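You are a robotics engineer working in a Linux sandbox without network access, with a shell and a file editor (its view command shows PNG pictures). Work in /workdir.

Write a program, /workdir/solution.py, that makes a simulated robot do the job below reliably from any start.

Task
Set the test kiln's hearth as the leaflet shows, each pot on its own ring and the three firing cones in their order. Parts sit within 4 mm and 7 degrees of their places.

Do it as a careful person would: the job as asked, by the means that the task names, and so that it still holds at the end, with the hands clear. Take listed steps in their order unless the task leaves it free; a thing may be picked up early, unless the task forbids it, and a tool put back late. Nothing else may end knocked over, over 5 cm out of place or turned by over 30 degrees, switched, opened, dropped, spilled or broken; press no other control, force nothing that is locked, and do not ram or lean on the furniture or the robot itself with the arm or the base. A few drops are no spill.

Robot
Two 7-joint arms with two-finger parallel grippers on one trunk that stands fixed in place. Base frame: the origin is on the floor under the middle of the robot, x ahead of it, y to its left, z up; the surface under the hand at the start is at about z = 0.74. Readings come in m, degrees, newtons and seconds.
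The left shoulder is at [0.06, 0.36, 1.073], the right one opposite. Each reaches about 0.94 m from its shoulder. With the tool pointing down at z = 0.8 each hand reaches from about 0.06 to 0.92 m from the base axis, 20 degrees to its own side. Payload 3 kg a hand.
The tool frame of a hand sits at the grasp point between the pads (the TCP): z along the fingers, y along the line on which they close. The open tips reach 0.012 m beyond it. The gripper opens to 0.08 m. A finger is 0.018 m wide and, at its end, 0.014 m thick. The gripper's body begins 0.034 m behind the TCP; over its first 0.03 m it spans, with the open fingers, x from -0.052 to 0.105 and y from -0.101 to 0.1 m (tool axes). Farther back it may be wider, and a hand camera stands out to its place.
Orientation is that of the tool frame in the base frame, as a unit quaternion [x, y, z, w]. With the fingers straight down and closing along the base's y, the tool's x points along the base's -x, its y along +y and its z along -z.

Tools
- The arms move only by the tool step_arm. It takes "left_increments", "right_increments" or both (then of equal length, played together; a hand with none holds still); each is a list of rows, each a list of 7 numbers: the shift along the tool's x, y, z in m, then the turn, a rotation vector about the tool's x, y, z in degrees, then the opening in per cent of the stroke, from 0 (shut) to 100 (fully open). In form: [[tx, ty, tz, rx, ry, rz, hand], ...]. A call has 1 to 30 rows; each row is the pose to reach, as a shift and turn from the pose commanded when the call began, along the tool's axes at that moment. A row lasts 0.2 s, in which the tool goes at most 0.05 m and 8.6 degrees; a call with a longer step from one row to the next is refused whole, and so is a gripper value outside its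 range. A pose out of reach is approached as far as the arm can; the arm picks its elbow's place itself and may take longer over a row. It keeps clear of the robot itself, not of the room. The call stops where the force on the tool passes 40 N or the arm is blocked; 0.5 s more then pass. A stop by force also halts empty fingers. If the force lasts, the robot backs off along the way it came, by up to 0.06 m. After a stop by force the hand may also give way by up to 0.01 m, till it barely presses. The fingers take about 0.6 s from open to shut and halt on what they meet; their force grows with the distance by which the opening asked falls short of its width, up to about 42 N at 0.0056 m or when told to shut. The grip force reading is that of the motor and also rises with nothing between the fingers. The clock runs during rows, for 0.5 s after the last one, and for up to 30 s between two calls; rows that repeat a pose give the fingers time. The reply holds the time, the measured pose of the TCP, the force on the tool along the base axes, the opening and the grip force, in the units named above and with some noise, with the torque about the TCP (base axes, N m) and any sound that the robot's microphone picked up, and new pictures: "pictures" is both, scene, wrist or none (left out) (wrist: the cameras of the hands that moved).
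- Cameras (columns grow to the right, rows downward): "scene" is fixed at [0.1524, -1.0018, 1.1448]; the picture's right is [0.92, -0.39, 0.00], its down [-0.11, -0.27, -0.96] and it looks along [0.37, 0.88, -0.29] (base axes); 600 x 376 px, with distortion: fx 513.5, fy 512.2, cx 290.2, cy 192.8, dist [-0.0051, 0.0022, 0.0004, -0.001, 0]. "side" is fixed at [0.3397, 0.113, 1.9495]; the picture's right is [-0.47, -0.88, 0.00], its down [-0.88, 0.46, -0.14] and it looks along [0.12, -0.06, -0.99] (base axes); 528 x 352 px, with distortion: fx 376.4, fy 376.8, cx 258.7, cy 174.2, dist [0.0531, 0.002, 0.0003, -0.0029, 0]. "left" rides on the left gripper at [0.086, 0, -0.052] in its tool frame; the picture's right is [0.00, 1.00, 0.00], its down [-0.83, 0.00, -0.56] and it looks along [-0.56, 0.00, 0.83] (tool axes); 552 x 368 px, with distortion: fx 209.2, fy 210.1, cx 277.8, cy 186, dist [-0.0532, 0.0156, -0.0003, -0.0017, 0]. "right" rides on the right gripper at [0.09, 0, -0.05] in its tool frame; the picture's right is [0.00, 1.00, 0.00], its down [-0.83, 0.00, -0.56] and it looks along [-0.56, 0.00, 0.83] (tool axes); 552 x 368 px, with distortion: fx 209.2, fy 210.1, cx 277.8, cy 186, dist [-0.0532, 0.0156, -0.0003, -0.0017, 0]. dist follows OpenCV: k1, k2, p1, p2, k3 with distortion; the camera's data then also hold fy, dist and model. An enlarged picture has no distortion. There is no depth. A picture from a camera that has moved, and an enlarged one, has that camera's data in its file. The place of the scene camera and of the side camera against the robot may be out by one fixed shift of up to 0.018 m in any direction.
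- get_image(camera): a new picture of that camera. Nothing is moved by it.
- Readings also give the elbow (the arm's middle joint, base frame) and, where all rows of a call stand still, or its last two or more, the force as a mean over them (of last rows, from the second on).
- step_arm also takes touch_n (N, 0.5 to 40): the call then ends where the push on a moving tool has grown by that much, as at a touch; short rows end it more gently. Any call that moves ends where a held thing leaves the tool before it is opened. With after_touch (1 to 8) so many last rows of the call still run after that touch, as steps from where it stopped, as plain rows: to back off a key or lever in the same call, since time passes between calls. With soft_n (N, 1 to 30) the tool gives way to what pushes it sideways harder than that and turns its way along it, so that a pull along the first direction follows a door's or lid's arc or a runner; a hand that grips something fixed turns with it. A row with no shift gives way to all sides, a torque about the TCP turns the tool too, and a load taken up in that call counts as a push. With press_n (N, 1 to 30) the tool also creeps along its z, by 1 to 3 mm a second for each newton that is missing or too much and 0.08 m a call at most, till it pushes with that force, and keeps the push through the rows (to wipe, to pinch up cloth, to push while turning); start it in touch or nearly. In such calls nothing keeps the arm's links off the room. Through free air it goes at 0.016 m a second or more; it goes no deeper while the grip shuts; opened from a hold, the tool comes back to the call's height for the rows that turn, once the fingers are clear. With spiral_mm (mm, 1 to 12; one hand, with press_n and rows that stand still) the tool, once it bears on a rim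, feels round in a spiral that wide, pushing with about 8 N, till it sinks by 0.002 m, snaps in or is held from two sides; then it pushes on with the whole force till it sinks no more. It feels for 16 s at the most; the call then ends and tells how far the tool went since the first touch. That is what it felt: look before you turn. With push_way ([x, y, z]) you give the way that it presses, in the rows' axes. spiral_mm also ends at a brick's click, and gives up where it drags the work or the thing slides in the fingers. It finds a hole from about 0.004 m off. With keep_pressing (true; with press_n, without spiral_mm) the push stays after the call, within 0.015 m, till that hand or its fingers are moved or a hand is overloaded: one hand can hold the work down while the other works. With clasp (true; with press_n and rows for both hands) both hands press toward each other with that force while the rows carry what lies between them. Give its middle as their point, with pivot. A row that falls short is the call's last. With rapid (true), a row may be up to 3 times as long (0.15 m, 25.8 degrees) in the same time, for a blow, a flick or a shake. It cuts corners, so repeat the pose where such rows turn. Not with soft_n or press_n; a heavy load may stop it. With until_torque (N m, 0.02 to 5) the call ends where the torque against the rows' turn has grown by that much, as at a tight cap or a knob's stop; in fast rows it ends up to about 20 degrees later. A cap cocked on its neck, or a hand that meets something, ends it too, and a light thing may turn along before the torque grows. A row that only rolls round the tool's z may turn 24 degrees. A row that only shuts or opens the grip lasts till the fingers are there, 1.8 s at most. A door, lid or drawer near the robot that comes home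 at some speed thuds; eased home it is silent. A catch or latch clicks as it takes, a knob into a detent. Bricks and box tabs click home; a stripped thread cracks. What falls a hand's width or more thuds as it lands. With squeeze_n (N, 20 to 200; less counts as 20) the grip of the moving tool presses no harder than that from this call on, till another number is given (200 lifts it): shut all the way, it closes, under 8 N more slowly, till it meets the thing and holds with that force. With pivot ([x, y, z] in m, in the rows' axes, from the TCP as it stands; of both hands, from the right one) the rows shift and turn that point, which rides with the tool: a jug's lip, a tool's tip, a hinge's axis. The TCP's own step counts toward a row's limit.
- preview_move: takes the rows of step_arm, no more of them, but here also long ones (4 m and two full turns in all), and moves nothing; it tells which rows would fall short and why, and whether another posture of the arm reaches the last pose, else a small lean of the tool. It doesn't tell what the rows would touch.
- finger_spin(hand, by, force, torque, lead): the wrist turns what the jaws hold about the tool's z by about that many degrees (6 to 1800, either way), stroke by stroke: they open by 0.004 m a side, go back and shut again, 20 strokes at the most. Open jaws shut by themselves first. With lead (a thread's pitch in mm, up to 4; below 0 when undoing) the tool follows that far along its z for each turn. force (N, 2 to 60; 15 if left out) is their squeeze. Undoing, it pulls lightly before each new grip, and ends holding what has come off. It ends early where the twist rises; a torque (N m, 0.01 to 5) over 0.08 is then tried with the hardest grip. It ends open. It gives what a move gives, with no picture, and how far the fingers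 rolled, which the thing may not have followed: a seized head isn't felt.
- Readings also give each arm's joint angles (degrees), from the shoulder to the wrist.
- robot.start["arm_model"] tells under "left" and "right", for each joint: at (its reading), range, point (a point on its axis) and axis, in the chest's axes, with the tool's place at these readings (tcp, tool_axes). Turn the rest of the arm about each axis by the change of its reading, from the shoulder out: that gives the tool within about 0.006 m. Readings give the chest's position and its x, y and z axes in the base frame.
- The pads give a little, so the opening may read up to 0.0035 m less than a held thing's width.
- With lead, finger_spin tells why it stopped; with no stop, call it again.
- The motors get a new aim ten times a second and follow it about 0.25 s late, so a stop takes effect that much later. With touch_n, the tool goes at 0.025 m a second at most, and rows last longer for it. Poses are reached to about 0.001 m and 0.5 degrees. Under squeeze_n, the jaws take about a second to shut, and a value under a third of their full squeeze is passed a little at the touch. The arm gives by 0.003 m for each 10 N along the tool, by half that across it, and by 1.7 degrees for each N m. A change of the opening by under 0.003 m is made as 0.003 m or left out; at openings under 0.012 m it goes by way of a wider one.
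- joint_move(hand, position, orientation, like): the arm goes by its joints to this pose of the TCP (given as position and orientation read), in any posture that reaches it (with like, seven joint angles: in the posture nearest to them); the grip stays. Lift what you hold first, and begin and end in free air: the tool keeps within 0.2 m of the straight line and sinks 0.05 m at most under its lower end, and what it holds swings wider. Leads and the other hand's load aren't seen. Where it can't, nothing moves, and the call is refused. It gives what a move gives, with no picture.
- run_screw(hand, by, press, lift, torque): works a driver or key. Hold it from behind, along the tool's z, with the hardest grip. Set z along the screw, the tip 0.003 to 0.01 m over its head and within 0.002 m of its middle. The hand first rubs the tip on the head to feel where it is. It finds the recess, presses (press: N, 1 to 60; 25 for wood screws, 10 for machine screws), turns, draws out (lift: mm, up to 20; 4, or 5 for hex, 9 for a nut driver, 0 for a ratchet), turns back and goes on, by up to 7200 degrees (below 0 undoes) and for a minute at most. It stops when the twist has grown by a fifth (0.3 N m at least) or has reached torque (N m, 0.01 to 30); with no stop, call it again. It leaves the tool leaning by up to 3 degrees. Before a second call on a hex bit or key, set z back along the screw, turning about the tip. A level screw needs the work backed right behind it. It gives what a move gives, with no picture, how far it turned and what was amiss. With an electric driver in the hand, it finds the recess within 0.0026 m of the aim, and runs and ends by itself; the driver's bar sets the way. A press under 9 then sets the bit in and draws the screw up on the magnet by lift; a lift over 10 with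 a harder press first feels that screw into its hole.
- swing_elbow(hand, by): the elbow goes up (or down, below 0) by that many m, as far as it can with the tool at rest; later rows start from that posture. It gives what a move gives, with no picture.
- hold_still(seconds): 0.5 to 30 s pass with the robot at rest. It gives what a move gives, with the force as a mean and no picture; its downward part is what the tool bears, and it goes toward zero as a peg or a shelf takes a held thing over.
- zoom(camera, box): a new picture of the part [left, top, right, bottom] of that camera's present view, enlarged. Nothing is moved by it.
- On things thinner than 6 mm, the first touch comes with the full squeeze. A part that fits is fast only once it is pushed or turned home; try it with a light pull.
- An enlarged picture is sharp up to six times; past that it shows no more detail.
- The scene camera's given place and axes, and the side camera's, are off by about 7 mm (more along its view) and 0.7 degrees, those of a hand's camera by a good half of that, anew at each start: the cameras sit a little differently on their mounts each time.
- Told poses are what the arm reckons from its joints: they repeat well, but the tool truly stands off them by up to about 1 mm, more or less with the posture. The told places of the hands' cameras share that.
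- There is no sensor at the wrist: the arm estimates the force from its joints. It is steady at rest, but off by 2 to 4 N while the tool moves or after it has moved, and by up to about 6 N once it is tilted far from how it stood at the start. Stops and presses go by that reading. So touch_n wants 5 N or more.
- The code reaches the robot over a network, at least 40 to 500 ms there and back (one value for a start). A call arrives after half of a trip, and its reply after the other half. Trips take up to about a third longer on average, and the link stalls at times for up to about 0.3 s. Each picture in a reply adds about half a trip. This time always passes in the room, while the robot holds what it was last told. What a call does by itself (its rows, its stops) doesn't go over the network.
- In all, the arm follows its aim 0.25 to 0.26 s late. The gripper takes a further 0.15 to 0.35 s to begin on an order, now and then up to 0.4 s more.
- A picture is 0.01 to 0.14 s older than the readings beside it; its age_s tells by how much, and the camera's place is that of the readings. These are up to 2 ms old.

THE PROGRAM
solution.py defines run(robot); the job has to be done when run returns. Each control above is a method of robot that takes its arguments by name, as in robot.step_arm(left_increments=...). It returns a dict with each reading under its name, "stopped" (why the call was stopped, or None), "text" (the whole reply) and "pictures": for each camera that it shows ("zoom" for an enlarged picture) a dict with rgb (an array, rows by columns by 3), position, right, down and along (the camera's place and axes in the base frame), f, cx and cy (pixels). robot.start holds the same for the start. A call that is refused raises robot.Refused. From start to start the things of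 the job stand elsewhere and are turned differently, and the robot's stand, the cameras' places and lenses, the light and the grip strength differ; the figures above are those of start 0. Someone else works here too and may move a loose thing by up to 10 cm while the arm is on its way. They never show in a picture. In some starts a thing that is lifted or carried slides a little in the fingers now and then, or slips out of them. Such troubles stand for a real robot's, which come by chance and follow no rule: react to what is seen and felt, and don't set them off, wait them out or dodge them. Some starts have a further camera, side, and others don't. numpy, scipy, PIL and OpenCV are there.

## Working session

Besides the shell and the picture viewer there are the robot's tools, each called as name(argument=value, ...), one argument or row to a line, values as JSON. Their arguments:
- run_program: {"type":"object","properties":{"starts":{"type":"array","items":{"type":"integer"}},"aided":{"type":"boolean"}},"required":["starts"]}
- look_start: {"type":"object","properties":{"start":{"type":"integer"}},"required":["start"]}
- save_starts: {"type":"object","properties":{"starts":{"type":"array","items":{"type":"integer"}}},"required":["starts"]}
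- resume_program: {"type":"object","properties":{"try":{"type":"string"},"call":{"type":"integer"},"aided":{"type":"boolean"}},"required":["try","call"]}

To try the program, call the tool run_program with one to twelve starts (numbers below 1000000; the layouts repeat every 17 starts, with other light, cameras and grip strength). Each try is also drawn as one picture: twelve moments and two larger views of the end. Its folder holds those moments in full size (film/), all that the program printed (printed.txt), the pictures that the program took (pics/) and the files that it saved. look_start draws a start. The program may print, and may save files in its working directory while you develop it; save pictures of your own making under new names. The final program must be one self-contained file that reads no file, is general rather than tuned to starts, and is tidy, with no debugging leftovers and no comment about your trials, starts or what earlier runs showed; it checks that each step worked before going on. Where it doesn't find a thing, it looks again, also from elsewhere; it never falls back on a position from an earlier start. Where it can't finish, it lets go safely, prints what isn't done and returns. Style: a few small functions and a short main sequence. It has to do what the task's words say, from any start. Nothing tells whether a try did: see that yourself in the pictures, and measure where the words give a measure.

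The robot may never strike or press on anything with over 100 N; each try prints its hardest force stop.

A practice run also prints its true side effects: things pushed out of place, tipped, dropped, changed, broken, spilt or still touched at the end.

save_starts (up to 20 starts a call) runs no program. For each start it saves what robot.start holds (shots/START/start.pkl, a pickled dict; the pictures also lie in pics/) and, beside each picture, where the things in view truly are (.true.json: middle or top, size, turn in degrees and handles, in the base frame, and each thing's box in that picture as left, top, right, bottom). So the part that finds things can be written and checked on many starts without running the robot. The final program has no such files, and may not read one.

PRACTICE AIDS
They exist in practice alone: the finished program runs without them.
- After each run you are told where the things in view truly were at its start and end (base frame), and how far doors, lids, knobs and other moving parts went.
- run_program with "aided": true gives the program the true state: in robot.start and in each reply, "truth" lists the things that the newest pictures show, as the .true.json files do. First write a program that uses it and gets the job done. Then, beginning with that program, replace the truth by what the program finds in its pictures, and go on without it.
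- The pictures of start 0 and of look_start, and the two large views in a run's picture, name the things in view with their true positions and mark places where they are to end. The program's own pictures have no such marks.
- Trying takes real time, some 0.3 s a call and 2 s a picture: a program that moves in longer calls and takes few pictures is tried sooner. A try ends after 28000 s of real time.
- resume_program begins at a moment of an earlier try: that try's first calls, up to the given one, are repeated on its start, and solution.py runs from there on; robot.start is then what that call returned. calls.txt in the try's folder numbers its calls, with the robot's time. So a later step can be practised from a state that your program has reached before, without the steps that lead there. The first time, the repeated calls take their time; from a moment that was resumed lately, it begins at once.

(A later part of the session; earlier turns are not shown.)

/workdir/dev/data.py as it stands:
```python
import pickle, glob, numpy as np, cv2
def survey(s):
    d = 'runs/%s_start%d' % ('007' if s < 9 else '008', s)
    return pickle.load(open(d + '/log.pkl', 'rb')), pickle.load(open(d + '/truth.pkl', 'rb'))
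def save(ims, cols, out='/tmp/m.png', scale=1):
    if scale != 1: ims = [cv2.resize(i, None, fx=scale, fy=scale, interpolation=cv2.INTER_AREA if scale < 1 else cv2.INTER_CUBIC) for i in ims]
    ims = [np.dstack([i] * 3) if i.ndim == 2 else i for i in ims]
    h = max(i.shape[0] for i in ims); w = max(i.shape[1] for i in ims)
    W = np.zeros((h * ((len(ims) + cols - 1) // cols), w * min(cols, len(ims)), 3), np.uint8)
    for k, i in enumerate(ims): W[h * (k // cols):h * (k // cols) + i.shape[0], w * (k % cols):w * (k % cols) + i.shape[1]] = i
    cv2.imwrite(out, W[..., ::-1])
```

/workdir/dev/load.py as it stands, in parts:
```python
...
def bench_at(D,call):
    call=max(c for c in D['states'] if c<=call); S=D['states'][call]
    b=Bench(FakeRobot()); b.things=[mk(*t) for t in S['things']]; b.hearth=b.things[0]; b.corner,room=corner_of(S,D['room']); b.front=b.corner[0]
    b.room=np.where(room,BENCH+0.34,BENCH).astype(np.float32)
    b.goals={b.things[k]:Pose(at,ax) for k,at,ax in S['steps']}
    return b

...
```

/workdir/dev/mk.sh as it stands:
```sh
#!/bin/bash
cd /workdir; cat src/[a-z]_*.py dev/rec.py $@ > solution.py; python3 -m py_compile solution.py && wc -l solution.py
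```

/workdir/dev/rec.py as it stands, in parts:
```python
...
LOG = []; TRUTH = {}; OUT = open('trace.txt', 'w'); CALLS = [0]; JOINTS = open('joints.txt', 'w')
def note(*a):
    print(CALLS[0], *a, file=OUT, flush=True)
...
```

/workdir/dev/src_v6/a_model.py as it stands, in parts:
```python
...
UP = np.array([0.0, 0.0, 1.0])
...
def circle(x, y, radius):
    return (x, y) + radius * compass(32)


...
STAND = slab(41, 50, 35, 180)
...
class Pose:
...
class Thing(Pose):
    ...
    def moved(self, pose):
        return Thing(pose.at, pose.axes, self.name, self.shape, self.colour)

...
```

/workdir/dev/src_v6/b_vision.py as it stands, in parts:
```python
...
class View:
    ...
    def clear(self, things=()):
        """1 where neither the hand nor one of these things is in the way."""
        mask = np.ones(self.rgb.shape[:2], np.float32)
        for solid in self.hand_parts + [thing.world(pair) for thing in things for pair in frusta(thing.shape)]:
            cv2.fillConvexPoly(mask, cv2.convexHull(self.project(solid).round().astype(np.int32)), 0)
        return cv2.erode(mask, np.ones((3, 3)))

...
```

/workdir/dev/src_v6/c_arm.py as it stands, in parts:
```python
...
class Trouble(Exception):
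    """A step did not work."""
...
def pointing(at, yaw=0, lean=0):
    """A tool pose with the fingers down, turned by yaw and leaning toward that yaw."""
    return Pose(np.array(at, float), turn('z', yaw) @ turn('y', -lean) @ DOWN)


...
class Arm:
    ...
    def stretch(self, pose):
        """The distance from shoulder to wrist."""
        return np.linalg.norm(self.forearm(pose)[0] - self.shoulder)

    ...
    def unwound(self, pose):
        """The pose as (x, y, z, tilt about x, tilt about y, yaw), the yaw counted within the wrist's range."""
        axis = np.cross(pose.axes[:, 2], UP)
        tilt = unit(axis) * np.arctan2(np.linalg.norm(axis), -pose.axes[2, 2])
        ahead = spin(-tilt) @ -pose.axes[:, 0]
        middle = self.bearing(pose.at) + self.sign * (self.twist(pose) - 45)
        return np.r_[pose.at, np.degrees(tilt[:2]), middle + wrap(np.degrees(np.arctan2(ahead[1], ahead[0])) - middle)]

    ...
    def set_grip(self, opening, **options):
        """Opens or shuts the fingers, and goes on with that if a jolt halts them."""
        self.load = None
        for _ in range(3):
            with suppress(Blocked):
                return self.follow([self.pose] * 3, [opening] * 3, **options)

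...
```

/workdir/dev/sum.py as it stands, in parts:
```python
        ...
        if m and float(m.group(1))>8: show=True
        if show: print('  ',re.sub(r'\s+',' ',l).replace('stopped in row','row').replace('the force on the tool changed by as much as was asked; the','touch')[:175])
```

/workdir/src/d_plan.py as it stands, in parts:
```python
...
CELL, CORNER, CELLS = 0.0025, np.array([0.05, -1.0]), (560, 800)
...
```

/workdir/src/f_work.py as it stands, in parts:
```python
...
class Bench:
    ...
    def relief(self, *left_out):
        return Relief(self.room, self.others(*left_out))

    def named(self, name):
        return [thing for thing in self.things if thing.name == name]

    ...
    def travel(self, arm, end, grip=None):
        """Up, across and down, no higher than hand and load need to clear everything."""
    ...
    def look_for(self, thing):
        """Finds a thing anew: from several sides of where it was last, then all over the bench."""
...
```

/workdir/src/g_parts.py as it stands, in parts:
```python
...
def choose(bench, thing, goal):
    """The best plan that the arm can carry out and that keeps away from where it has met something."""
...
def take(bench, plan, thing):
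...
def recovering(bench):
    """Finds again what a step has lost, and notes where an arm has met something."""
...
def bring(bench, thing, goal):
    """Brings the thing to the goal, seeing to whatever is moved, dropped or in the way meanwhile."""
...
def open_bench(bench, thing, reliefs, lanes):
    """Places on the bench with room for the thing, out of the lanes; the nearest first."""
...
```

```bash
cd /workdir; cut -c1-190 runs/042_start406/trace.txt | grep -v settle | sed 's/the force on the tool changed by as much as was asked; the/touch/'
```

```text
2 look_for white cup
11   -> look_for white cup middle [ 0.393 -0.387  0.763] tilt 180 err [-0.1, -0.0, 0.0] tilt 180
11 bring white cup [ 0.393 -0.387  0.786] -> [-43.9, 64.0, 136.0]
12 free_spots white cup
12   -> free_spots [ 0.538 -0.5    0.78 ] tilt 112
13 take right cost 10.0 tips 15 pick [-38.  18.  64.] place -0.0
17   fit white cup  share 0.99 moved [0.0, 0.5, 0.0] tilt 180.0 dyaw -3.2 z 0.7860 ('err', [-0.1, 0.5, 0.0], 180, '')
20   shut 0.0467 40.5 [3.0, -0.7, 0.8]
25    STOP stopped in row 6 (right hand): touch  [0.5454, -0.4783, 0.773] [-1.8, -0.8, 0.4] 0.0467
27 look_for white cup
38   -> look_for white cup middle [ 0.545 -0.494  0.764] tilt 77 err [-0.2, -0.3, 0.6] tilt 77
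40 free_spots white cup
40   -> free_spots [ 0.54  -0.52   0.744] tilt 13
41 take right cost 2.2 tips 24 pick [-34.   8.  74.] place -129.0
45   fit white cup  share 1.00 moved [0.3, 0.7, 0.0] tilt 76.6 dyaw -0.1 z 0.7583 ('err', [0.1, 0.3, 0.6], 77, '')
48   shut 0.049 41.0 [0.1, 0.1, 1.3]
52   fit white cup held share 0.98 moved [-0.2, 0.4, 0.5] tilt 13.8 dyaw 0.6 z 0.7746 ('err', [-0.6, -0.0, -0.1], 14, '')
54    STOP stopped in row 5 (right hand): touch  [0.5451, -0.5195, 0.7823] [-2.5, -0.1, 2.6] 0.049
56 look_for white cup
67   -> look_for white cup middle [ 0.54  -0.524  0.763] tilt 0 err [-0.7, -0.7, 0.0] tilt 0
70 take right cost 1.3 tips 28 pick [ 0. -0. 30.] place 45.0
74   fit white cup  share 0.08 moved [3.5, 3.4, 0.0] tilt 0.0 dyaw 0.0 z 0.7400 ('err', [38.7, 44.7, 0.0], 0, '')
74   !! Lost the white cup is not where it was
74 look_for white cup
84   -> look_for white cup middle [ 0.505 -0.566  0.763] tilt 0 err [-0.1, -0.5, 0.0] tilt 0
87 take right cost 1.3 tips 28 pick [ 0. -0. 15.] place 45.0
91   fit white cup  share 1.00 moved [-0.4, -0.1, 0.0] tilt 0.0 dyaw 0.0 z 0.7400 ('err', [-0.5, -0.7, 0.0], 0, '')
94    STOP stopped in row 1 (right hand): the force on the tool passed its limit at 40 N (the reading [0.505, -0.5662, 0.7808] [1.0, 1.2, 1.2] 0.0486
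95   shut 0.0485 40.8 [1.2, 0.9, -0.4]
97    STOP stopped in row 12 (right hand): the held thing left the tool; the commanded pose is now th [0.5048, -0.5658, 0.994] [-0.4, 0.4, -0.2] 0.0286
97    SOUND {'heard': 'thud'}
97 look_for white cup
108   -> look_for white cup middle [ 0.46  -0.653  0.763] tilt 180 err [-0.6, -0.4, 0.0] tilt 180
110 free_spots white cup
110   -> free_spots [ 0.515 -0.599  0.78 ] tilt 112
111 take right cost 10.1 tips 15 pick [-36.  21.  60.] place -0.0
115   fit white cup  share 1.00 moved [0.6, 1.0, 0.0] tilt 180.0 dyaw -2.2 z 0.7860 ('err', [-0.0, 0.6, 0.0], 180, '')
118   shut 0.0463 40.6 [3.3, 0.0, 3.4]
123    STOP stopped in row 6 (right hand): touch  [0.5044, -0.5782, 0.7727] [-1.3, 1.2, 0.3] 0.0462
125 look_for white cup
136   -> look_for white cup middle [ 0.505 -0.597  0.764] tilt 76 err [-0.9, 0.1, 0.8] tilt 76
138 free_spots white cup
138   -> free_spots [ 0.504 -0.605  0.744] tilt 13
139 take right cost 1.1 tips 24 pick [-11.  -2. -70.] place 168.0
143   fit white cup  share 0.99 moved [-0.0, 0.7, 0.0] tilt 76.5 dyaw 0.1 z 0.7584 ('err', [-1.0, 0.7, 0.8], 76, '')
146   shut 0.0488 40.8 [1.8, -1.2, 1.7]
152    STOP stopped in row 6 (right hand): touch  [0.5053, -0.6005, 0.7814] [1.3, -0.1, 3.8] 0.0488
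154 look_for white cup
164   -> look_for white cup middle [ 0.506 -0.597  0.763] tilt 0 err [-0.7, -0.3, 0.0] tilt 0
167 take right cost 1.3 tips 28 pick [ 0. -0. 15.] place 45.0
171   fit white cup  share 1.00 moved [-0.2, 0.6, 0.0] tilt 0.0 dyaw 0.0 z 0.7400 ('err', [-1.0, 0.3, 0.0], 0, '')
174   shut 0.0485 40.9 [0.6, -1.3, 0.6]
179   fit white cup held share 0.96 moved [-0.2, -0.7, 1.1] tilt 0.7 dyaw 0.0 z 0.8910 ('err', [-1.2, -0.5, 1.0], 0, '')
184   fit white cup  share 0.97 moved [0.2, -0.3, 0.0] tilt 0.0 dyaw 0.0 z 0.8760 ('err', [-1.2, -0.5, 0.0], 0, '')
186 end elbow y 0.3629 hearth [ 6.34534918e-01 -3.23861923e-04  7.40014325e-01] cpu 150 real 404
```

```bash
cd /workdir; cat > dev/rig4.py <<'E'

NAMES = ['cone holder', 'lid', 'jar'] * 3
def set_level(bench, parts):
    rng = np.random.default_rng(int(bench.hearth.at[0] * 1e6)); out = open('rig.txt', 'w')
    for name in NAMES:
        t = bench.named(name)[0]; home = Pose(t.at, t.axes); dropped = False
        for _ in range(3):
            with recovering(bench):
                plan = choose(bench, t, t); arm = plan.arm; take(bench, plan, t); home = Pose(t.at, t.axes)
                rel = bench.relief(t); big = t.moved(t); big.shape = STAND
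                spots = [s for s in open_bench(bench, big, (rel,), np.zeros((1, 3))) if s.at[0] > bench.corner[0] + 0.13 and s.at[1] > bench.corner[1] + 0.15 and arm.stretch(pointing(s.at + 0.03 * UP)) < 0.62]
                at = spots[0].at + (rng.uniform(0.10, 0.2)) * UP
                bench.travel(arm, pointing(at, arm.unwound(arm.pose)[5], rng.uniform(20, 50)))
                arm.set_grip(0.08); dropped = True; LOG.clear()
                note('RIG dropped', name, at); break
        if not dropped: continue
        try:
            bench.look_for(t); tilt = np.degrees(np.arccos(np.clip(t.axes[2, 2], -1, 1))); c = CALLS[0]
            bring(bench, t, home); res = 'ok'
        except Trouble as e: res = 'FAIL %s' % e; tilt = np.degrees(np.arccos(np.clip(t.axes[2, 2], -1, 1)))
        print(name, 'tilt %.0f' % tilt, res, CALLS[0], file=out, flush=True)
        if res != 'ok': NAMES[:] = [n if n != name else 'jar' for n in NAMES]
        if res != 'ok' and name == 'jar': break
    raise Trouble('end of the test')
E
sh dev/mk.sh dev/rig4.py
```

```text
1697 solution.py
```

run_program(
  starts=[500,501,502,503],
  aided=true,
)

```text
start 500: the program ran to its end; ended at 338 s after 165 calls; force stops 0; side effects: none; picture: runs/043_start500/film.png
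truly, at the start (base frame, m): tall kiln prop middle [0.606, 0.113, 0.793], turned -6.0 degrees; tall kiln prop middle [0.554, 0.421, 0.793], turned 174.0 degrees; tall kiln prop middle [0.596, 0.245, 0.793], turned 87.0 degrees; green bud bottle middle [0.65, -0.25, 0.778], turned 20.0 degrees; black bud bottle middle [0.685, -0.342, 0.778], turned -13.0 degrees; blue bud bottle middle [0.61, -0.07, 0.778], turned 11.0 degrees; three-ring kiln shelf middle [0.832, 0.292, 0.779], turned -84.0 degrees; short kiln prop middle [0.673, 0.3, 0.779], turned 129.0 degrees; short kiln prop middle [0.642, 0.185, 0.779], turned -56.0 degrees; short kiln prop middle [0.78, 0.45, 0.779], turned -143.0 degrees; white sake cup middle [0.62, -0.172, 0.763], turned -163.0 degrees; red sake cup middle [0.577, -0.289, 0.763], turned -31.0 degrees; yellow sake cup middle [0.54, -0.208, 0.763], turned 8.0 degrees; top kiln shelf middle [0.792, -0.192, 0.779], turned -89.0 degrees; brown salt jar middle [0.726, -0.448, 0.759], turned 110.0 degrees; salt jar lid middle [0.842, -0.389, 0.753], turned 119.0 degrees
truly, at the end (base frame, m): tall kiln prop middle [0.606, 0.113, 0.793], turned -6.0 degrees; tall kiln prop middle [0.554, 0.421, 0.793], turned 174.0 degrees; tall kiln prop middle [0.596, 0.245, 0.793], turned 87.0 degrees; green bud bottle middle [0.65, -0.25, 0.778], turned 20.0 degrees; black bud bottle middle [0.685, -0.342, 0.778], turned -13.0 degrees; blue bud bottle middle [0.61, -0.07, 0.778], turned 11.0 degrees; three-ring kiln shelf middle [0.832, 0.292, 0.779], turned -84.0 degrees; short kiln prop middle [0.673, 0.3, 0.779], turned 129.0 degrees; short kiln prop middle [0.642, 0.185, 0.779], turned -56.0 degrees; short kiln prop middle [0.781, 0.45, 0.779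], turned -143.0 degrees; white sake cup middle [0.62, -0.172, 0.763], turned -163.0 degrees; red sake cup middle [0.577, -0.289, 0.763], turned -31.0 degrees; yellow sake cup middle [0.54, -0.208, 0.763], turned 8.0 degrees; top kiln shelf middle [0.792, -0.192, 0.779], turned -89.0 degrees; brown salt jar middle [0.726, -0.448, 0.759], turned 110.0 degrees; salt jar lid middle [0.842, -0.39, 0.753], turned 119.0 degrees
Stopped because list index out of range. Not set: tall prop, tall prop, tall prop, black bottle, green bottle, blue bottle, three-ring shelf, short prop, short prop, short prop, red cup, white cup, yellow cup, top shelf, cone holder, jar, lid, pink cone, yellow cone, green cone

start 501: the program ran to its end; ended at 835 s after 378 calls; force stops 0; side effects: none; picture: runs/043_start501/film.png
truly, at the start (base frame, m): tall kiln prop middle [0.622, 0.171, 0.793], turned -132.0 degrees; tall kiln prop middle [0.585, 0.325, 0.793], turned 174.0 degrees; tall kiln prop middle [0.644, 0.34, 0.793], turned -113.0 degrees; green bud bottle middle [0.568, -0.174, 0.778], turned 109.0 degrees; black bud bottle middle [0.69, -0.534, 0.778], turned 179.0 degrees; blue bud bottle middle [0.502, -0.031, 0.778], turned -176.0 degrees; three-ring kiln shelf middle [0.827, 0.247, 0.779], turned -108.0 degrees; short kiln prop middle [0.611, 0.239, 0.779], turned 139.0 degrees; short kiln prop middle [0.606, -0.028, 0.779], turned 158.0 degrees; short kiln prop middle [0.523, 0.187, 0.779], turned 123.0 degrees; white sake cup middle [0.838, -0.532, 0.763], turned -111.0 degrees; red sake cup middle [0.577, -0.316, 0.763], turned 44.0 degrees; yellow sake cup middle [0.556, -0.442, 0.763], turned -81.0 degrees; top kiln shelf middle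 [0.812, -0.22, 0.779], turned -88.0 degrees; brown salt jar middle [0.667, -0.403, 0.759], turned -16.0 degrees; salt jar lid middle [0.855, -0.439, 0.753], turned -11.0 degrees
truly, at the end (base frame, m): tall kiln prop middle [0.622, 0.171, 0.793], turned -132.0 degrees; tall kiln prop middle [0.585, 0.325, 0.793], turned 174.0 degrees; tall kiln prop middle [0.644, 0.34, 0.793], turned -113.0 degrees; green bud bottle middle [0.568, -0.174, 0.778], turned 109.0 degrees; black bud bottle middle [0.69, -0.534, 0.778], turned 179.0 degrees; blue bud bottle middle [0.502, -0.031, 0.778], turned -176.0 degrees; three-ring kiln shelf middle [0.828, 0.247, 0.779], turned -108.0 degrees; short kiln prop middle [0.611, 0.239, 0.779], turned 139.0 degrees; short kiln prop middle [0.606, -0.028, 0.779], turned 158.0 degrees; short kiln prop middle [0.523, 0.187, 0.779], turned 123.0 degrees; white sake cup middle [0.838, -0.532, 0.763], turned -111.0 degrees; red sake cup middle [0.577, -0.316, 0.763], turned 44.0 degrees; yellow sake cup middle [0.556, -0.442, 0.763], turned -81.0 degrees; top kiln shelf middle [0.812, -0.22, 0.779], turned -88.0 degrees; brown salt jar middle [0.667, -0.403, 0.759], turned -16.0 degrees; salt jar lid middle [0.856, -0.438, 0.753], turned -11.0 degrees
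the left arm fell short
the left arm fell short
Stopped because list index out of range. Not set: tall prop, tall prop, tall prop, black bottle, green bottle, blue bottle, three-ring shelf, short prop, short prop, short prop, red cup, white cup, yellow cup, top shelf, cone holder, jar, lid, pink cone, yellow cone, green cone

start 502: the program ran to its end; ended at 2111 s after 1013 calls; force stops 0; side effects: none; picture: runs/043_start502/film.png
truly, at the start (base frame, m): tall kiln prop middle [0.762, 0.086, 0.793], turned -127.0 degrees; tall kiln prop middle [0.497, 0.144, 0.793], turned -128.0 degrees; tall kiln prop middle [0.468, 0.215, 0.793], turned 175.0 degrees; green bud bottle middle [0.668, -0.428, 0.778], turned -104.0 degrees; black bud bottle middle [0.526, -0.41, 0.778], turned -116.0 degrees; blue bud bottle middle [0.432, -0.389, 0.778], turned 40.0 degrees; three-ring kiln shelf middle [0.712, 0.27, 0.779], turned -72.0 degrees; short kiln prop middle [0.511, 0.304, 0.779], turned 169.0 degrees; short kiln prop middle [0.516, 0.032, 0.779], turned 7.0 degrees; short kiln prop middle [0.421, 0.347, 0.779], turned -51.0 degrees; white sake cup middle [0.507, -0.531, 0.763], turned 167.0 degrees; red sake cup middle [0.516, -0.186, 0.763], turned 24.0 degrees; yellow sake cup middle [0.512, -0.3, 0.763], turned 30.0 degrees; top kiln shelf middle [0.673, -0.258, 0.779], turned -93.0 degrees; brown salt jar middle [0.762, -0.454, 0.759], turned -71.0 degrees; salt jar lid middle [0.839, -0.097, 0.753], turned 116.0 degrees
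truly, at the end (base frame, m): tall kiln prop middle [0.762, 0.086, 0.793], turned -127.0 degrees; tall kiln prop middle [0.497, 0.144, 0.793], turned -128.0 degrees; tall kiln prop middle [0.468, 0.215, 0.793], turned 175.0 degrees; green bud bottle middle [0.679, -0.414, 0.778], turned -106.0 degrees; black bud bottle middle [0.526, -0.41, 0.778], turned -116.0 degrees; blue bud bottle middle [0.432, -0.389, 0.778], turned 40.0 degrees; three-ring kiln shelf middle [0.712, 0.27, 0.779], turned -72.0 degrees; short kiln prop middle [0.511, 0.304, 0.779], turned 169.0 degrees; short kiln prop middle [0.516, 0.032, 0.779], turned 7.0 degrees; short kiln prop middle [0.421, 0.347, 0.779], turned -51.0 degrees; white sake cup middle [0.686, -0.599, 0.763], turned 128.0 degrees; red sake cup middle [0.516, -0.186, 0.763], turned 24.0 degrees; yellow sake cup middle [0.512, -0.3, 0.763], turned 30.0 degrees; top kiln shelf middle [0.673, -0.258, 0.779], turned -93.0 degrees; brown salt jar middle [0.763, -0.455, 0.759], turned -175.0 degrees; salt jar lid middle [0.84, -0.097, 0.753], turned -85.0 degrees
the lid was missed by the fingers
the lid was missed by the fingers
the lid was missed by the fingers
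the white cup is not where it was
the lid was missed by the fingers
the lid was missed by the fingers
the lid is not where it was
the right arm fell short
the green bottle has been moved
Stopped because end of the test. Not set: tall prop, tall prop, tall prop, black bottle, green bottle, blue bottle, three-ring shelf, short prop, short prop, short prop, red cup, white cup, yellow cup, top shelf, cone holder, jar, lid, pink cone, yellow cone, green cone

start 503: the program ran to its end; ended at 1338 s after 579 calls; force stops 0; side effects: none; picture: runs/043_start503/film.png
truly, at the start (base frame, m): tall kiln prop middle [0.458, -0.003, 0.793], turned -165.0 degrees; tall kiln prop middle [0.426, 0.344, 0.793], turned 141.0 degrees; tall kiln prop middle [0.518, 0.379, 0.793], turned 79.0 degrees; green bud bottle middle [0.487, -0.244, 0.778], turned -109.0 degrees; black bud bottle middle [0.407, -0.309, 0.778], turned -172.0 degrees; blue bud bottle middle [0.499, -0.178, 0.778], turned -3.0 degrees; three-ring kiln shelf middle [0.664, 0.278, 0.779], turned -100.0 degrees; short kiln prop middle [0.402, 0.169, 0.779], turned -56.0 degrees; short kiln prop middle [0.392, 0.44, 0.779], turned -13.0 degrees; short kiln prop middle [0.603, 0.445, 0.779], turned 98.0 degrees; white sake cup middle [0.456, -0.371, 0.763], turned 176.0 degrees; red sake cup middle [0.403, -0.132, 0.763], turned -79.0 degrees; yellow sake cup middle [0.46, -0.471, 0.763], turned -147.0 degrees; top kiln shelf middle [0.629, -0.17, 0.779], turned -87.0 degrees; brown salt jar middle [0.534, -0.336, 0.759], turned -173.0 degrees; salt jar lid middle [0.635, -0.435, 0.753], turned 80.0 degrees
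truly, at the end (base frame, m): tall kiln prop middle [0.458, -0.003, 0.793], turned -165.0 degrees; tall kiln prop middle [0.406, 0.249, 0.793], turned 118.0 degrees; tall kiln prop middle [0.526, 0.309, 0.793], turned 53.0 degrees; green bud bottle middle [0.655, -0.35, 0.778], turned -116.0 degrees; black bud bottle middle [0.407, -0.309, 0.778], turned -172.0 degrees; blue bud bottle middle [0.499, -0.178, 0.778], turned -3.0 degrees; three-ring kiln shelf middle [0.664, 0.278, 0.779], turned -100.0 degrees; short kiln prop middle [0.402, 0.169, 0.779], turned -56.0 degrees; short kiln prop middle [0.366, 0.31, 0.779], turned -12.0 degrees; short kiln prop middle [0.603, 0.445, 0.779], turned 98.0 degrees; white sake cup middle [0.456, -0.371, 0.763], turned 176.0 degrees; red sake cup middle [0.403, -0.132, 0.763], turned -79.0 degrees; yellow sake cup middle [0.46, -0.471, 0.763], turned -147.0 degrees; top kiln shelf middle [0.629, -0.17, 0.779], turned -87.0 degrees; brown salt jar middle [0.61, -0.55, 0.759], turned 109.0 degrees; salt jar lid middle [0.757, -0.311, 0.753], turned 92.0 degrees
the right arm was stopped in row 14 (right hand): the arm was blocked (forearm on something outside); the commanded pose is now the measured one
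the jar slipped from the fingers
Stopped because end of the test. Not set: tall prop, tall prop, tall prop, black bottle, green bottle, blue bottle, three-ring shelf, short prop, short prop, short prop, red cup, white cup, yellow cup, top shelf, cone holder, jar, lid, pink cone, yellow cone, green cone
```

```bash
cd /workdir; tail -n 20 runs/043_*/rig.txt
```

```text
==> runs/043_start500/rig.txt <==
cone holder tilt 180 ok 151

==> runs/043_start501/rig.txt <==
cone holder tilt 180 FAIL the cone holder would not sit in its place 364

==> runs/043_start502/rig.txt <==
cone holder tilt 90 ok 122
lid tilt 2 ok 368
jar tilt 180 ok 476
cone holder tilt 0 ok 522
lid tilt 0 ok 571
jar tilt 180 ok 680
cone holder tilt 90 ok 819
lid tilt 0 ok 885
jar tilt 180 ok 1011

==> runs/043_start503/rig.txt <==
cone holder tilt 0 ok 132
lid tilt 0 FAIL no way was found to take the lid to its place 161
jar tilt 90 ok 273
cone holder tilt 0 ok 338
jar tilt 83 ok 470
jar tilt 0 FAIL no way was found to take the jar to its place 579
```

```bash
cd /workdir; f() { cut -c1-170 runs/043_start$1/trace.txt | grep -v settle | sed 's/the force on the tool changed by as much as was asked; the/touch/' | awk -v a=$2 -v b=$3 '$1>=a && $1<=b'; }; echo 501; f 501 60 230; echo 503; f 503 132 165; f 503 470 580
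```

```text
501
71   -> look_for cone holder middle [0.764 0.401 0.749] tilt 180
71 bring cone holder [0.764 0.401 0.758] -> [-146.9, 83.6, 0.0]
73 free_spots cone holder
73   -> free_spots [0.671 0.519 0.762] tilt 112
74 take left cost 16.6 tips -9 pick [ -3. -18. -11.] place -180.0
78   fit cone holder  share 1.00 moved [0.2, 0.5, 0.0] tilt 180.0 dyaw 0.1 z 0.7580 
81   shut 0.0773 38.7 [0.1, -1.0, -0.7]
91    STOP stopped in row 8 (left hand): touch c [0.7633, 0.4019, 0.7601] [-0.6, -0.8, -0.8] 0.0773
93 look_for cone holder
105   -> look_for cone holder middle [0.764 0.401 0.749] tilt 180
107 free_spots cone holder
107   -> free_spots [0.671 0.519 0.762] tilt 112
108 take left cost 16.6 tips -9 pick [ -3. -18. -11.] place -180.0
112   fit cone holder  share 1.00 moved [0.1, 0.1, 0.0] tilt 180.0 dyaw 0.0 z 0.7580 
115   shut 0.0773 38.7 [-0.4, 1.0, 0.0]
125    STOP stopped in row 5 (left hand): touch c [0.7638, 0.3998, 0.7598] [-1.0, -0.6, -0.5] 0.0773
127 look_for cone holder
139   -> look_for cone holder middle [0.765 0.399 0.749] tilt 180
141 free_spots cone holder
141   -> free_spots [0.606 0.535 0.762] tilt 112
142 take left cost 16.7 tips -9 pick [ -3. -18. -10.] place -180.0
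146   fit cone holder  share 1.00 moved [0.2, 0.2, 0.0] tilt 180.0 dyaw -0.0 z 0.7580 
149   shut 0.0773 39.4 [0.2, -0.4, 0.0]
155    STOP stopped in row 7 (left hand): touch c [0.608, 0.5338, 0.763] [-0.3, -1.3, -1.2] 0.0773
157 look_for cone holder
168   -> look_for cone holder middle [0.606 0.535 0.756] tilt 90
170 free_spots cone holder
170   -> free_spots [0.604 0.537 0.75 ] tilt 40
171 take left cost 0.9 tips -1 pick [ 19.  26. -36.] place -0.0
175   fit cone holder  share 1.00 moved [0.0, 0.2, 0.0] tilt 90.0 dyaw -0.1 z 0.7560 
178   shut 0.0781 39.1 [-1.7, -1.8, -1.0]
183    STOP stopped in row 6 (left hand): touch c [0.5976, 0.5412, 0.7646] [0.3, -1.3, -0.9] 0.0781
185 look_for cone holder
196   -> look_for cone holder middle [0.592 0.545 0.749] tilt 180
198 free_spots cone holder
198   -> free_spots [0.606 0.535 0.762] tilt 112
199 take left cost 13.6 tips -9 pick [-11. -15. -36.] place -180.0
203   fit cone holder  share 1.00 moved [0.1, 0.3, 0.0] tilt 180.0 dyaw 0.1 z 0.7580 
206   shut 0.0773 38.9 [-0.2, -0.7, -2.4]
211    STOP stopped in row 8 (left hand): touch c [0.6079, 0.5337, 0.7624] [-1.2, -0.2, 1.6] 0.0773
213 look_for cone holder
224   -> look_for cone holder middle [0.605 0.536 0.756] tilt 90
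226 free_spots cone holder
226   -> free_spots [0.604 0.537 0.75 ] tilt 40
227 take left cost 0.9 tips -1 pick [ 19.  26. -36.] place -0.0
503
132   fit cone holder  share 1.00 moved [-0.7, 0.1, 0.0] tilt 0.0 dyaw 0.2 z 0.7400 
136 take right cost 0.0 tips 14 pick [ 0. -0. 45.] place 45.0
140   fit lid  share 1.00 moved [-0.3, -0.0, 0.0] tilt 0.0 dyaw 0.0 z 0.7400 ('err', [-0.2, -0.1, 0.0], 0, '')
143   shut 0.0133 21.3 [0.7, -1.3, 1.4]
147    SOUND {'heard': 'thud'}
147 RIG dropped lid [ 0.63466065 -0.43        0.91127843]
147 look_for lid
159   -> look_for lid middle [ 0.757 -0.311  0.753] tilt 0 err [0.4, 0.4, 0.0] tilt 0
159 bring lid [ 0.757 -0.311  0.74 ] -> [49.9, -485.3, 0.0]
161 tug lid [ 0.757 -0.311  0.753]
161   -> tug False
161 clear_around lid
161   !! NoWay no way was found to take the lid to its place
162 take right cost 3.4 tips 20 pick [  0.  -0. 150.] place 150.0
470   fit jar  share 1.00 moved [-0.3, 0.4, 0.0] tilt 0.0 dyaw 0.0 z 0.7400 ('err', [-0.8, -0.0, 0.0], 0, '')
473 take right cost 2.0 tips 14 pick [ 0. -0. 45.] place 30.0
477   fit jar  share 0.99 moved [0.1, -0.1, 0.0] tilt 0.0 dyaw 0.0 z 0.7400 ('err', [-0.7, -0.1, 0.0], 0, '')
480   shut 0.0472 21.4 [-0.1, 1.4, 0.6]
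482    STOP stopped in row 4 (right hand): the held thing left the tool; the commanded pose is now the [0.5338, -0.3358, 0.8263] [0.3, -0.4, 1.2] 0.0371
482 look_for jar
493   -> look_for jar middle [ 0.505 -0.382  0.764] tilt 90 err [-0.8, 0.2, 1.9] tilt 86
496 take right cost 7.6 tips 10 pick [-2. 15.  8.] place -105.0
500   fit jar  share 0.98 moved [-2.3, 0.4, 0.0] tilt 90.0 dyaw 3.4 z 0.7639 ('err', [-2.0, 0.8, 1.9], 86, '')
503   shut 0.0374 20.8 [0.5, -0.3, 0.2]
507 RIG dropped jar [ 0.59466065 -0.45        0.85178301]
507 look_for jar
518   -> look_for jar middle [ 0.574 -0.337  0.759] tilt 180 err [-0.4, 0.7, 0.0] tilt 180
518 bring jar [ 0.574 -0.337  0.778] -> [-84.5, -413.2, 23.9]
520 free_spots jar
520   -> free_spots [ 0.62  -0.547  0.774] tilt 112
521 take right cost 12.5 tips 9 pick [  28.  -41. -146.] place -0.0
526   fit jar  share 1.00 moved [-0.7, -1.0, 0.0] tilt 180.0 dyaw 5.0 z 0.7780 ('err', [-1.2, -0.2, 0.0], 180, '')
529   shut 0.0461 21.1 [-0.7, -0.3, 3.4]
536    STOP stopped in row 6 (right hand): touch  [0.6143, -0.5303, 0.7717] [-0.4, 0.7, 0.2] 0.0461
538 look_for jar
548   -> look_for jar middle [ 0.615 -0.54   0.762] tilt 85 err [-0.3, 0.2, -0.2] tilt 86
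550 free_spots jar
550   -> free_spots [ 0.612 -0.555  0.745] tilt 15
551 take right cost 3.5 tips 14 pick [-43.  -8.  95.] place 112.0
555   fit jar  share 0.78 moved [-0.5, 1.2, 0.0] tilt 85.4 dyaw -0.4 z 0.7602 ('err', [-0.6, 1.4, -0.2], 86, '')
558   shut 0.0472 21.2 [0.6, 0.6, 1.8]
562   fit jar held share 0.95 moved [-1.1, -0.9, 0.4] tilt 12.8 dyaw -1.0 z 0.7751 ('err', [-3.1, -0.3, -0.4], 12, '')
564    STOP stopped in row 7 (right hand): touch  [0.6166, -0.5496, 0.775] [0.1, 0.4, 1.4] 0.0468
566 look_for jar
577   -> look_for jar middle [ 0.609 -0.55   0.759] tilt 0 err [-0.5, 0.3, 0.0] tilt 0
579 tug jar [ 0.609 -0.55   0.759]
579   -> tug False
579 clear_around jar
579   !! NoWay no way was found to take the jar to its place
579 end elbow y 0.418 hearth [0.58470471 0.05046184 0.74001631] cpu 241 real 1019
```

```bash
cd /workdir; f() { cut -c1-170 runs/043_start$1/trace.txt | grep -v settle | sed 's/the force on the tool changed by as much as was asked; the/touch/' | awk -v a=$2 -v b=$3 '$1>=a && $1<=b'; }; echo 502; f 502 130 350 | grep -v "free_spots lid"; echo 503; grep -B8 -A4 "blocked" runs/043_start503/trace.txt | cut -c1-200; grep -n "blocked" runs/043_start503/trace.txt | cut -c1-20
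```

```text
502
131   fit lid  share 1.00 moved [0.9, 0.8, 0.0] tilt 0.0 dyaw 0.0 z 0.7400 ('err', [1.1, -0.7, 0.0], 0, '')
134   shut 0.0134 37.7 [-0.7, 1.5, 2.1]
139    SOUND {'heard': 'thud'}
139 RIG dropped lid [ 0.64466065 -0.54        0.87124097]
139 look_for lid
152   -> look_for lid middle [ 0.578 -0.54   0.762] tilt 2 err [0.1, -0.2, 8.7] tilt 180
152 bring lid [ 0.578 -0.54   0.749] -> [205.0, -96.8, 0.0]
155 take right cost 3.1 tips 14 pick [-5. 22. 13.] place 180.0
159   fit lid  share 1.00 moved [0.2, -0.1, 0.0] tilt 1.6 dyaw 0.0 z 0.7487 ('err', [0.3, -0.4, 8.7], 180, '')
162   shut 0.0 26.6 [0.4, 3.8, 1.7]
163   !! Lost the lid was missed by the fingers
163 look_for lid
174   -> look_for lid middle [ 0.562 -0.543  0.762] tilt 1 err [0.5, -0.9, 8.7] tilt 180
177 take right cost 3.2 tips 14 pick [  8.  24. -19.] place 180.0
181   fit lid  share 1.00 moved [0.2, -0.1, 0.0] tilt 1.0 dyaw 0.0 z 0.7487 ('err', [0.7, -1.0, 8.7], 180, '')
184   shut 0.0 29.5 [-1.5, 1.5, -1.7]
185   !! Lost the lid was missed by the fingers
185 look_for lid
196   -> look_for lid middle [ 0.55  -0.535  0.762] tilt 4 err [1.4, -0.4, 8.7] tilt 177
199 take right cost 5.1 tips 14 pick [-3. 28.  5.] place 180.0
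203   fit lid  share 1.00 moved [-0.3, -0.2, 0.0] tilt 4.3 dyaw 0.0 z 0.7488 ('err', [1.1, -0.6, 8.7], 177, '')
206   shut 0.0 27.1 [-1.1, 3.2, -2.4]
207   !! Lost the lid was missed by the fingers
207 look_for lid
218   -> look_for lid middle [ 0.535 -0.539  0.762] tilt 2 err [1.0, -1.0, 9.0] tilt 180
220 tug lid [ 0.535 -0.539  0.762]
220   -> tug False
220 clear_around lid
220 free_spots white cup
220   -> free_spots [ 0.685 -0.6    0.74 ] tilt 0
220 bring white cup [ 0.507 -0.532  0.74 ] -> [49.8, -599.1, -0.0]
221 take right cost 0.3 tips 28 pick [  0.  -0. -45.] place 75.0
225   fit white cup  share 0.32 moved [-0.4, 4.0, 0.0] tilt 0.0 dyaw 0.0 z 0.7400 ('err', [24.8, 7.9, 0.0], 0, '')
225   !! Lost the white cup is not where it was
225 look_for white cup
236   -> look_for white cup middle [ 0.482 -0.537  0.763] tilt 0 err [0.3, -0.7, 0.0] tilt 0
239 take right cost 0.2 tips 28 pick [ 0. -0. 15.] place 75.0
243   fit white cup  share 1.00 moved [-0.4, -0.3, 0.0] tilt 0.0 dyaw 0.0 z 0.7400 ('err', [-0.1, -1.0, 0.0], 0, '')
246   shut 0.0475 38.3 [0.5, 1.3, -0.7]
251   fit white cup held share 1.00 moved [-0.1, -0.1, 0.5] tilt 0.1 dyaw 0.0 z 0.7710 ('err', [-0.4, -1.3, -0.0], 0, '')
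253    STOP stopped in row 6 (right hand): touch  [0.6852, -0.5992, 0.7797] [0.2, 2.5, 1.1] 0.0475
256   fit white cup  share 0.99 moved [0.1, -0.1, 0.0] tilt 0.0 dyaw 0.0 z 0.7400 ('err', [-1.0, -1.1, 0.0], 0, '')
259 take right cost 3.2 tips 14 pick [  7.  25. -16.] place 180.0
263   fit lid  share 1.00 moved [-0.7, -0.1, 0.0] tilt 2.4 dyaw 0.0 z 0.7491 ('err', [0.2, -1.1, 9.0], 180, '')
266   shut 0.0 25.5 [-0.8, 2.1, -1.5]
267   !! Lost the lid was missed by the fingers
267 look_for lid
278   -> look_for lid middle [ 0.52  -0.53   0.762] tilt 0 err [0.1, -0.8, 8.9] tilt 180
281 take right cost 3.0 tips 14 pick [-21. -13. 122.] place 180.0
285   fit lid  share 1.00 moved [0.4, -0.0, 0.0] tilt 0.4 dyaw 0.0 z 0.7489 ('err', [0.5, -0.8, 8.9], 180, '')
288   shut 0.0 27.5 [-1.7, 3.6, 0.2]
289   !! Lost the lid was missed by the fingers
289 look_for lid
300   -> look_for lid middle [ 0.542 -0.526  0.752] tilt 135 err [0.0, -0.6, -1.2] tilt 135
302   -> free_spots [ 0.571 -0.589  0.76 ] tilt 74
303 take right cost 3.7 tips -3 pick [  43.  -13. -105.] place 180.0
307   fit lid  share 0.76 moved [0.1, 0.6, 0.0] tilt 135.4 dyaw -0.1 z 0.7611 ('err', [0.2, -0.0, -1.2], 135, '')
310   shut 0.0442 38.0 [-0.2, 0.0, 2.8]
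316    STOP stopped in row 8 (right hand): touch  [0.5693, -0.586, 0.7636] [-1.3, -0.4, -1.5] 0.0442
318 look_for lid
330   -> look_for lid middle [ 0.588 -0.607  0.753] tilt 0 err [0.2, -0.6, 0.0] tilt 0
333 take right cost 3.1 tips 14 pick [-21. -12. 120.] place 180.0
337   fit lid  share 0.02 moved [5.0, 2.9, 0.0] tilt 0.0 dyaw 0.0 z 0.7400 ('err', [-17.8, -86.7, 0.0], 0, '')
337   !! Lost the lid is not where it was
337 look_for lid
348   -> look_for lid middle [ 0.611 -0.517  0.753] tilt 0 err [0.4, -0.0, 0.0] tilt 0
503
380    STOP stopped in row 7 (right hand): the force on the tool changed by as much as was asked; the  [0.5971, -0.5356, 0.7686] [1.6, -0.8, -0.2] 0.0457
382 look_for jar
393   -> look_for jar middle [ 0.589 -0.532  0.762] tilt 84 err [0.2, 0.1, -0.3] tilt 84
395 free_spots jar
395   -> free_spots [ 0.579 -0.511  0.745] tilt 15
396 take right cost 2.1 tips 14 pick [ 15.  10. 114.] place 157.0
400   fit jar  share 1.00 moved [-0.1, -0.2, 0.0] tilt 83.7 dyaw 0.3 z 0.7596 ('err', [0.1, -0.0, -0.3], 84, '')
403   shut 0.0472 20.9 [0.6, 0.5, 0.7]
406    STOP stopped in row 14 (right hand): the arm was blocked (forearm on something outside); the co [0.5803, -0.5155, 0.819] [1.2, -0.2, 2.2] 0.0472
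409   settle 1 [0.0, 0.5, -0.1]
410    STOP stopped in row 6 (right hand): the force on the tool changed by as much as was asked; the  [0.5924, -0.5394, 0.768] [-0.4, 0.9, -0.6] 0.0472
412 look_for jar
422   -> look_for jar middle [ 0.588 -0.532  0.762] tilt 84 err [-0.0, 0.0, -0.4] tilt 85
150:406    STOP stop
```

```bash
cd /workdir; awk '$1>=396 && $1<=411' runs/043_start503/joints.txt; cd dev; cat > /tmp/q.py <<'E'
import sys; sys.path.insert(0,'/workdir/dev')
from load import *
D=pickle.load(open('/workdir/runs/043_start503/log.pkl','rb'))
im=np.dstack([D['room']*120]*3).astype(np.uint8)
b=bench_at(D,400)
for t in b.things:
    cv2.circle(im,tuple(int(v) for v in ((t.at[:2]-CORNER)/CELL)[::-1]),int(t.shape.radius/CELL),(0,255,0),1)
for p,c in (((0.58,-0.515),(0,0,255)),((0.06,-0.36),(255,0,0))): cv2.circle(im,tuple(int(v) for v in ((np.array(p)-CORNER)/CELL)[::-1]),5,c,-1)
cv2.imwrite('/tmp/m.png',im[::-1,::-1])
E
python3 /tmp/q.py
```

```text
397 right [0.5948, -0.5387, 0.9014] [-12, 23, -10, 112, 16, 62, -146] [0.252, -0.4162, 1.3319] [0.5, 0.4, -1.0] 0.0626
399 right [0.5948, -0.5378, 0.8227] [-14, 31, -8, 112, 19, 53, -149] [0.285, -0.4261, 1.301] [1.4, 0.4, -0.6] 0.0626
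401 right [0.5946, -0.538, 0.8072] [-14, 33, -7, 112, 19, 51, -149] [0.2911, -0.4281, 1.2932] [-0.4, 0.6, 0.2] 0.0626
402 right [0.5922, -0.5394, 0.7679] [-13, 38, -8, 110, 21, 48, -151] [0.3089, -0.4311, 1.2719] [0.7, 0.5, 0.6] 0.0626
403 right [0.5922, -0.5395, 0.768] [-13, 38, -8, 110, 21, 49, -151] [0.3089, -0.4311, 1.2719] [0.6, 0.5, 0.7] 0.0472
405 right [0.5917, -0.5396, 0.7916] [-13, 35, -8, 111, 20, 51, -150] [0.2988, -0.4279, 1.2848] [0.7, 0.2, -1.2] 0.0472
406 right [0.5803, -0.5155, 0.819] [37, 46, -40, 143, 23, -30, -142] [0.3069, -0.2409, 1.25] [1.2, -0.2, 2.2] 0.0472
408 right [0.5922, -0.5396, 0.798] [-14, 34, -8, 111, 19, 51, -150] [0.295, -0.4289, 1.2889] [1.7, 2.6, -0.3] 0.0472
409 right [0.5922, -0.539, 0.7709] [-14, 37, -7, 111, 20, 48, -150] [0.3071, -0.4332, 1.274] [0.1, 0.5, -1.4] 0.0472
410 right [0.5924, -0.5394, 0.768] [-15, 38, -7, 110, 20, 48, -150] [0.308, -0.434, 1.2719] [-0.4, 0.9, -0.6] 0.0472
411 right [0.5924, -0.5394, 0.768] [-15, 38, -7, 110, 20, 48, -150] [0.308, -0.434, 1.2719] [-0.1, 1.0, -0.9] 0.059
```

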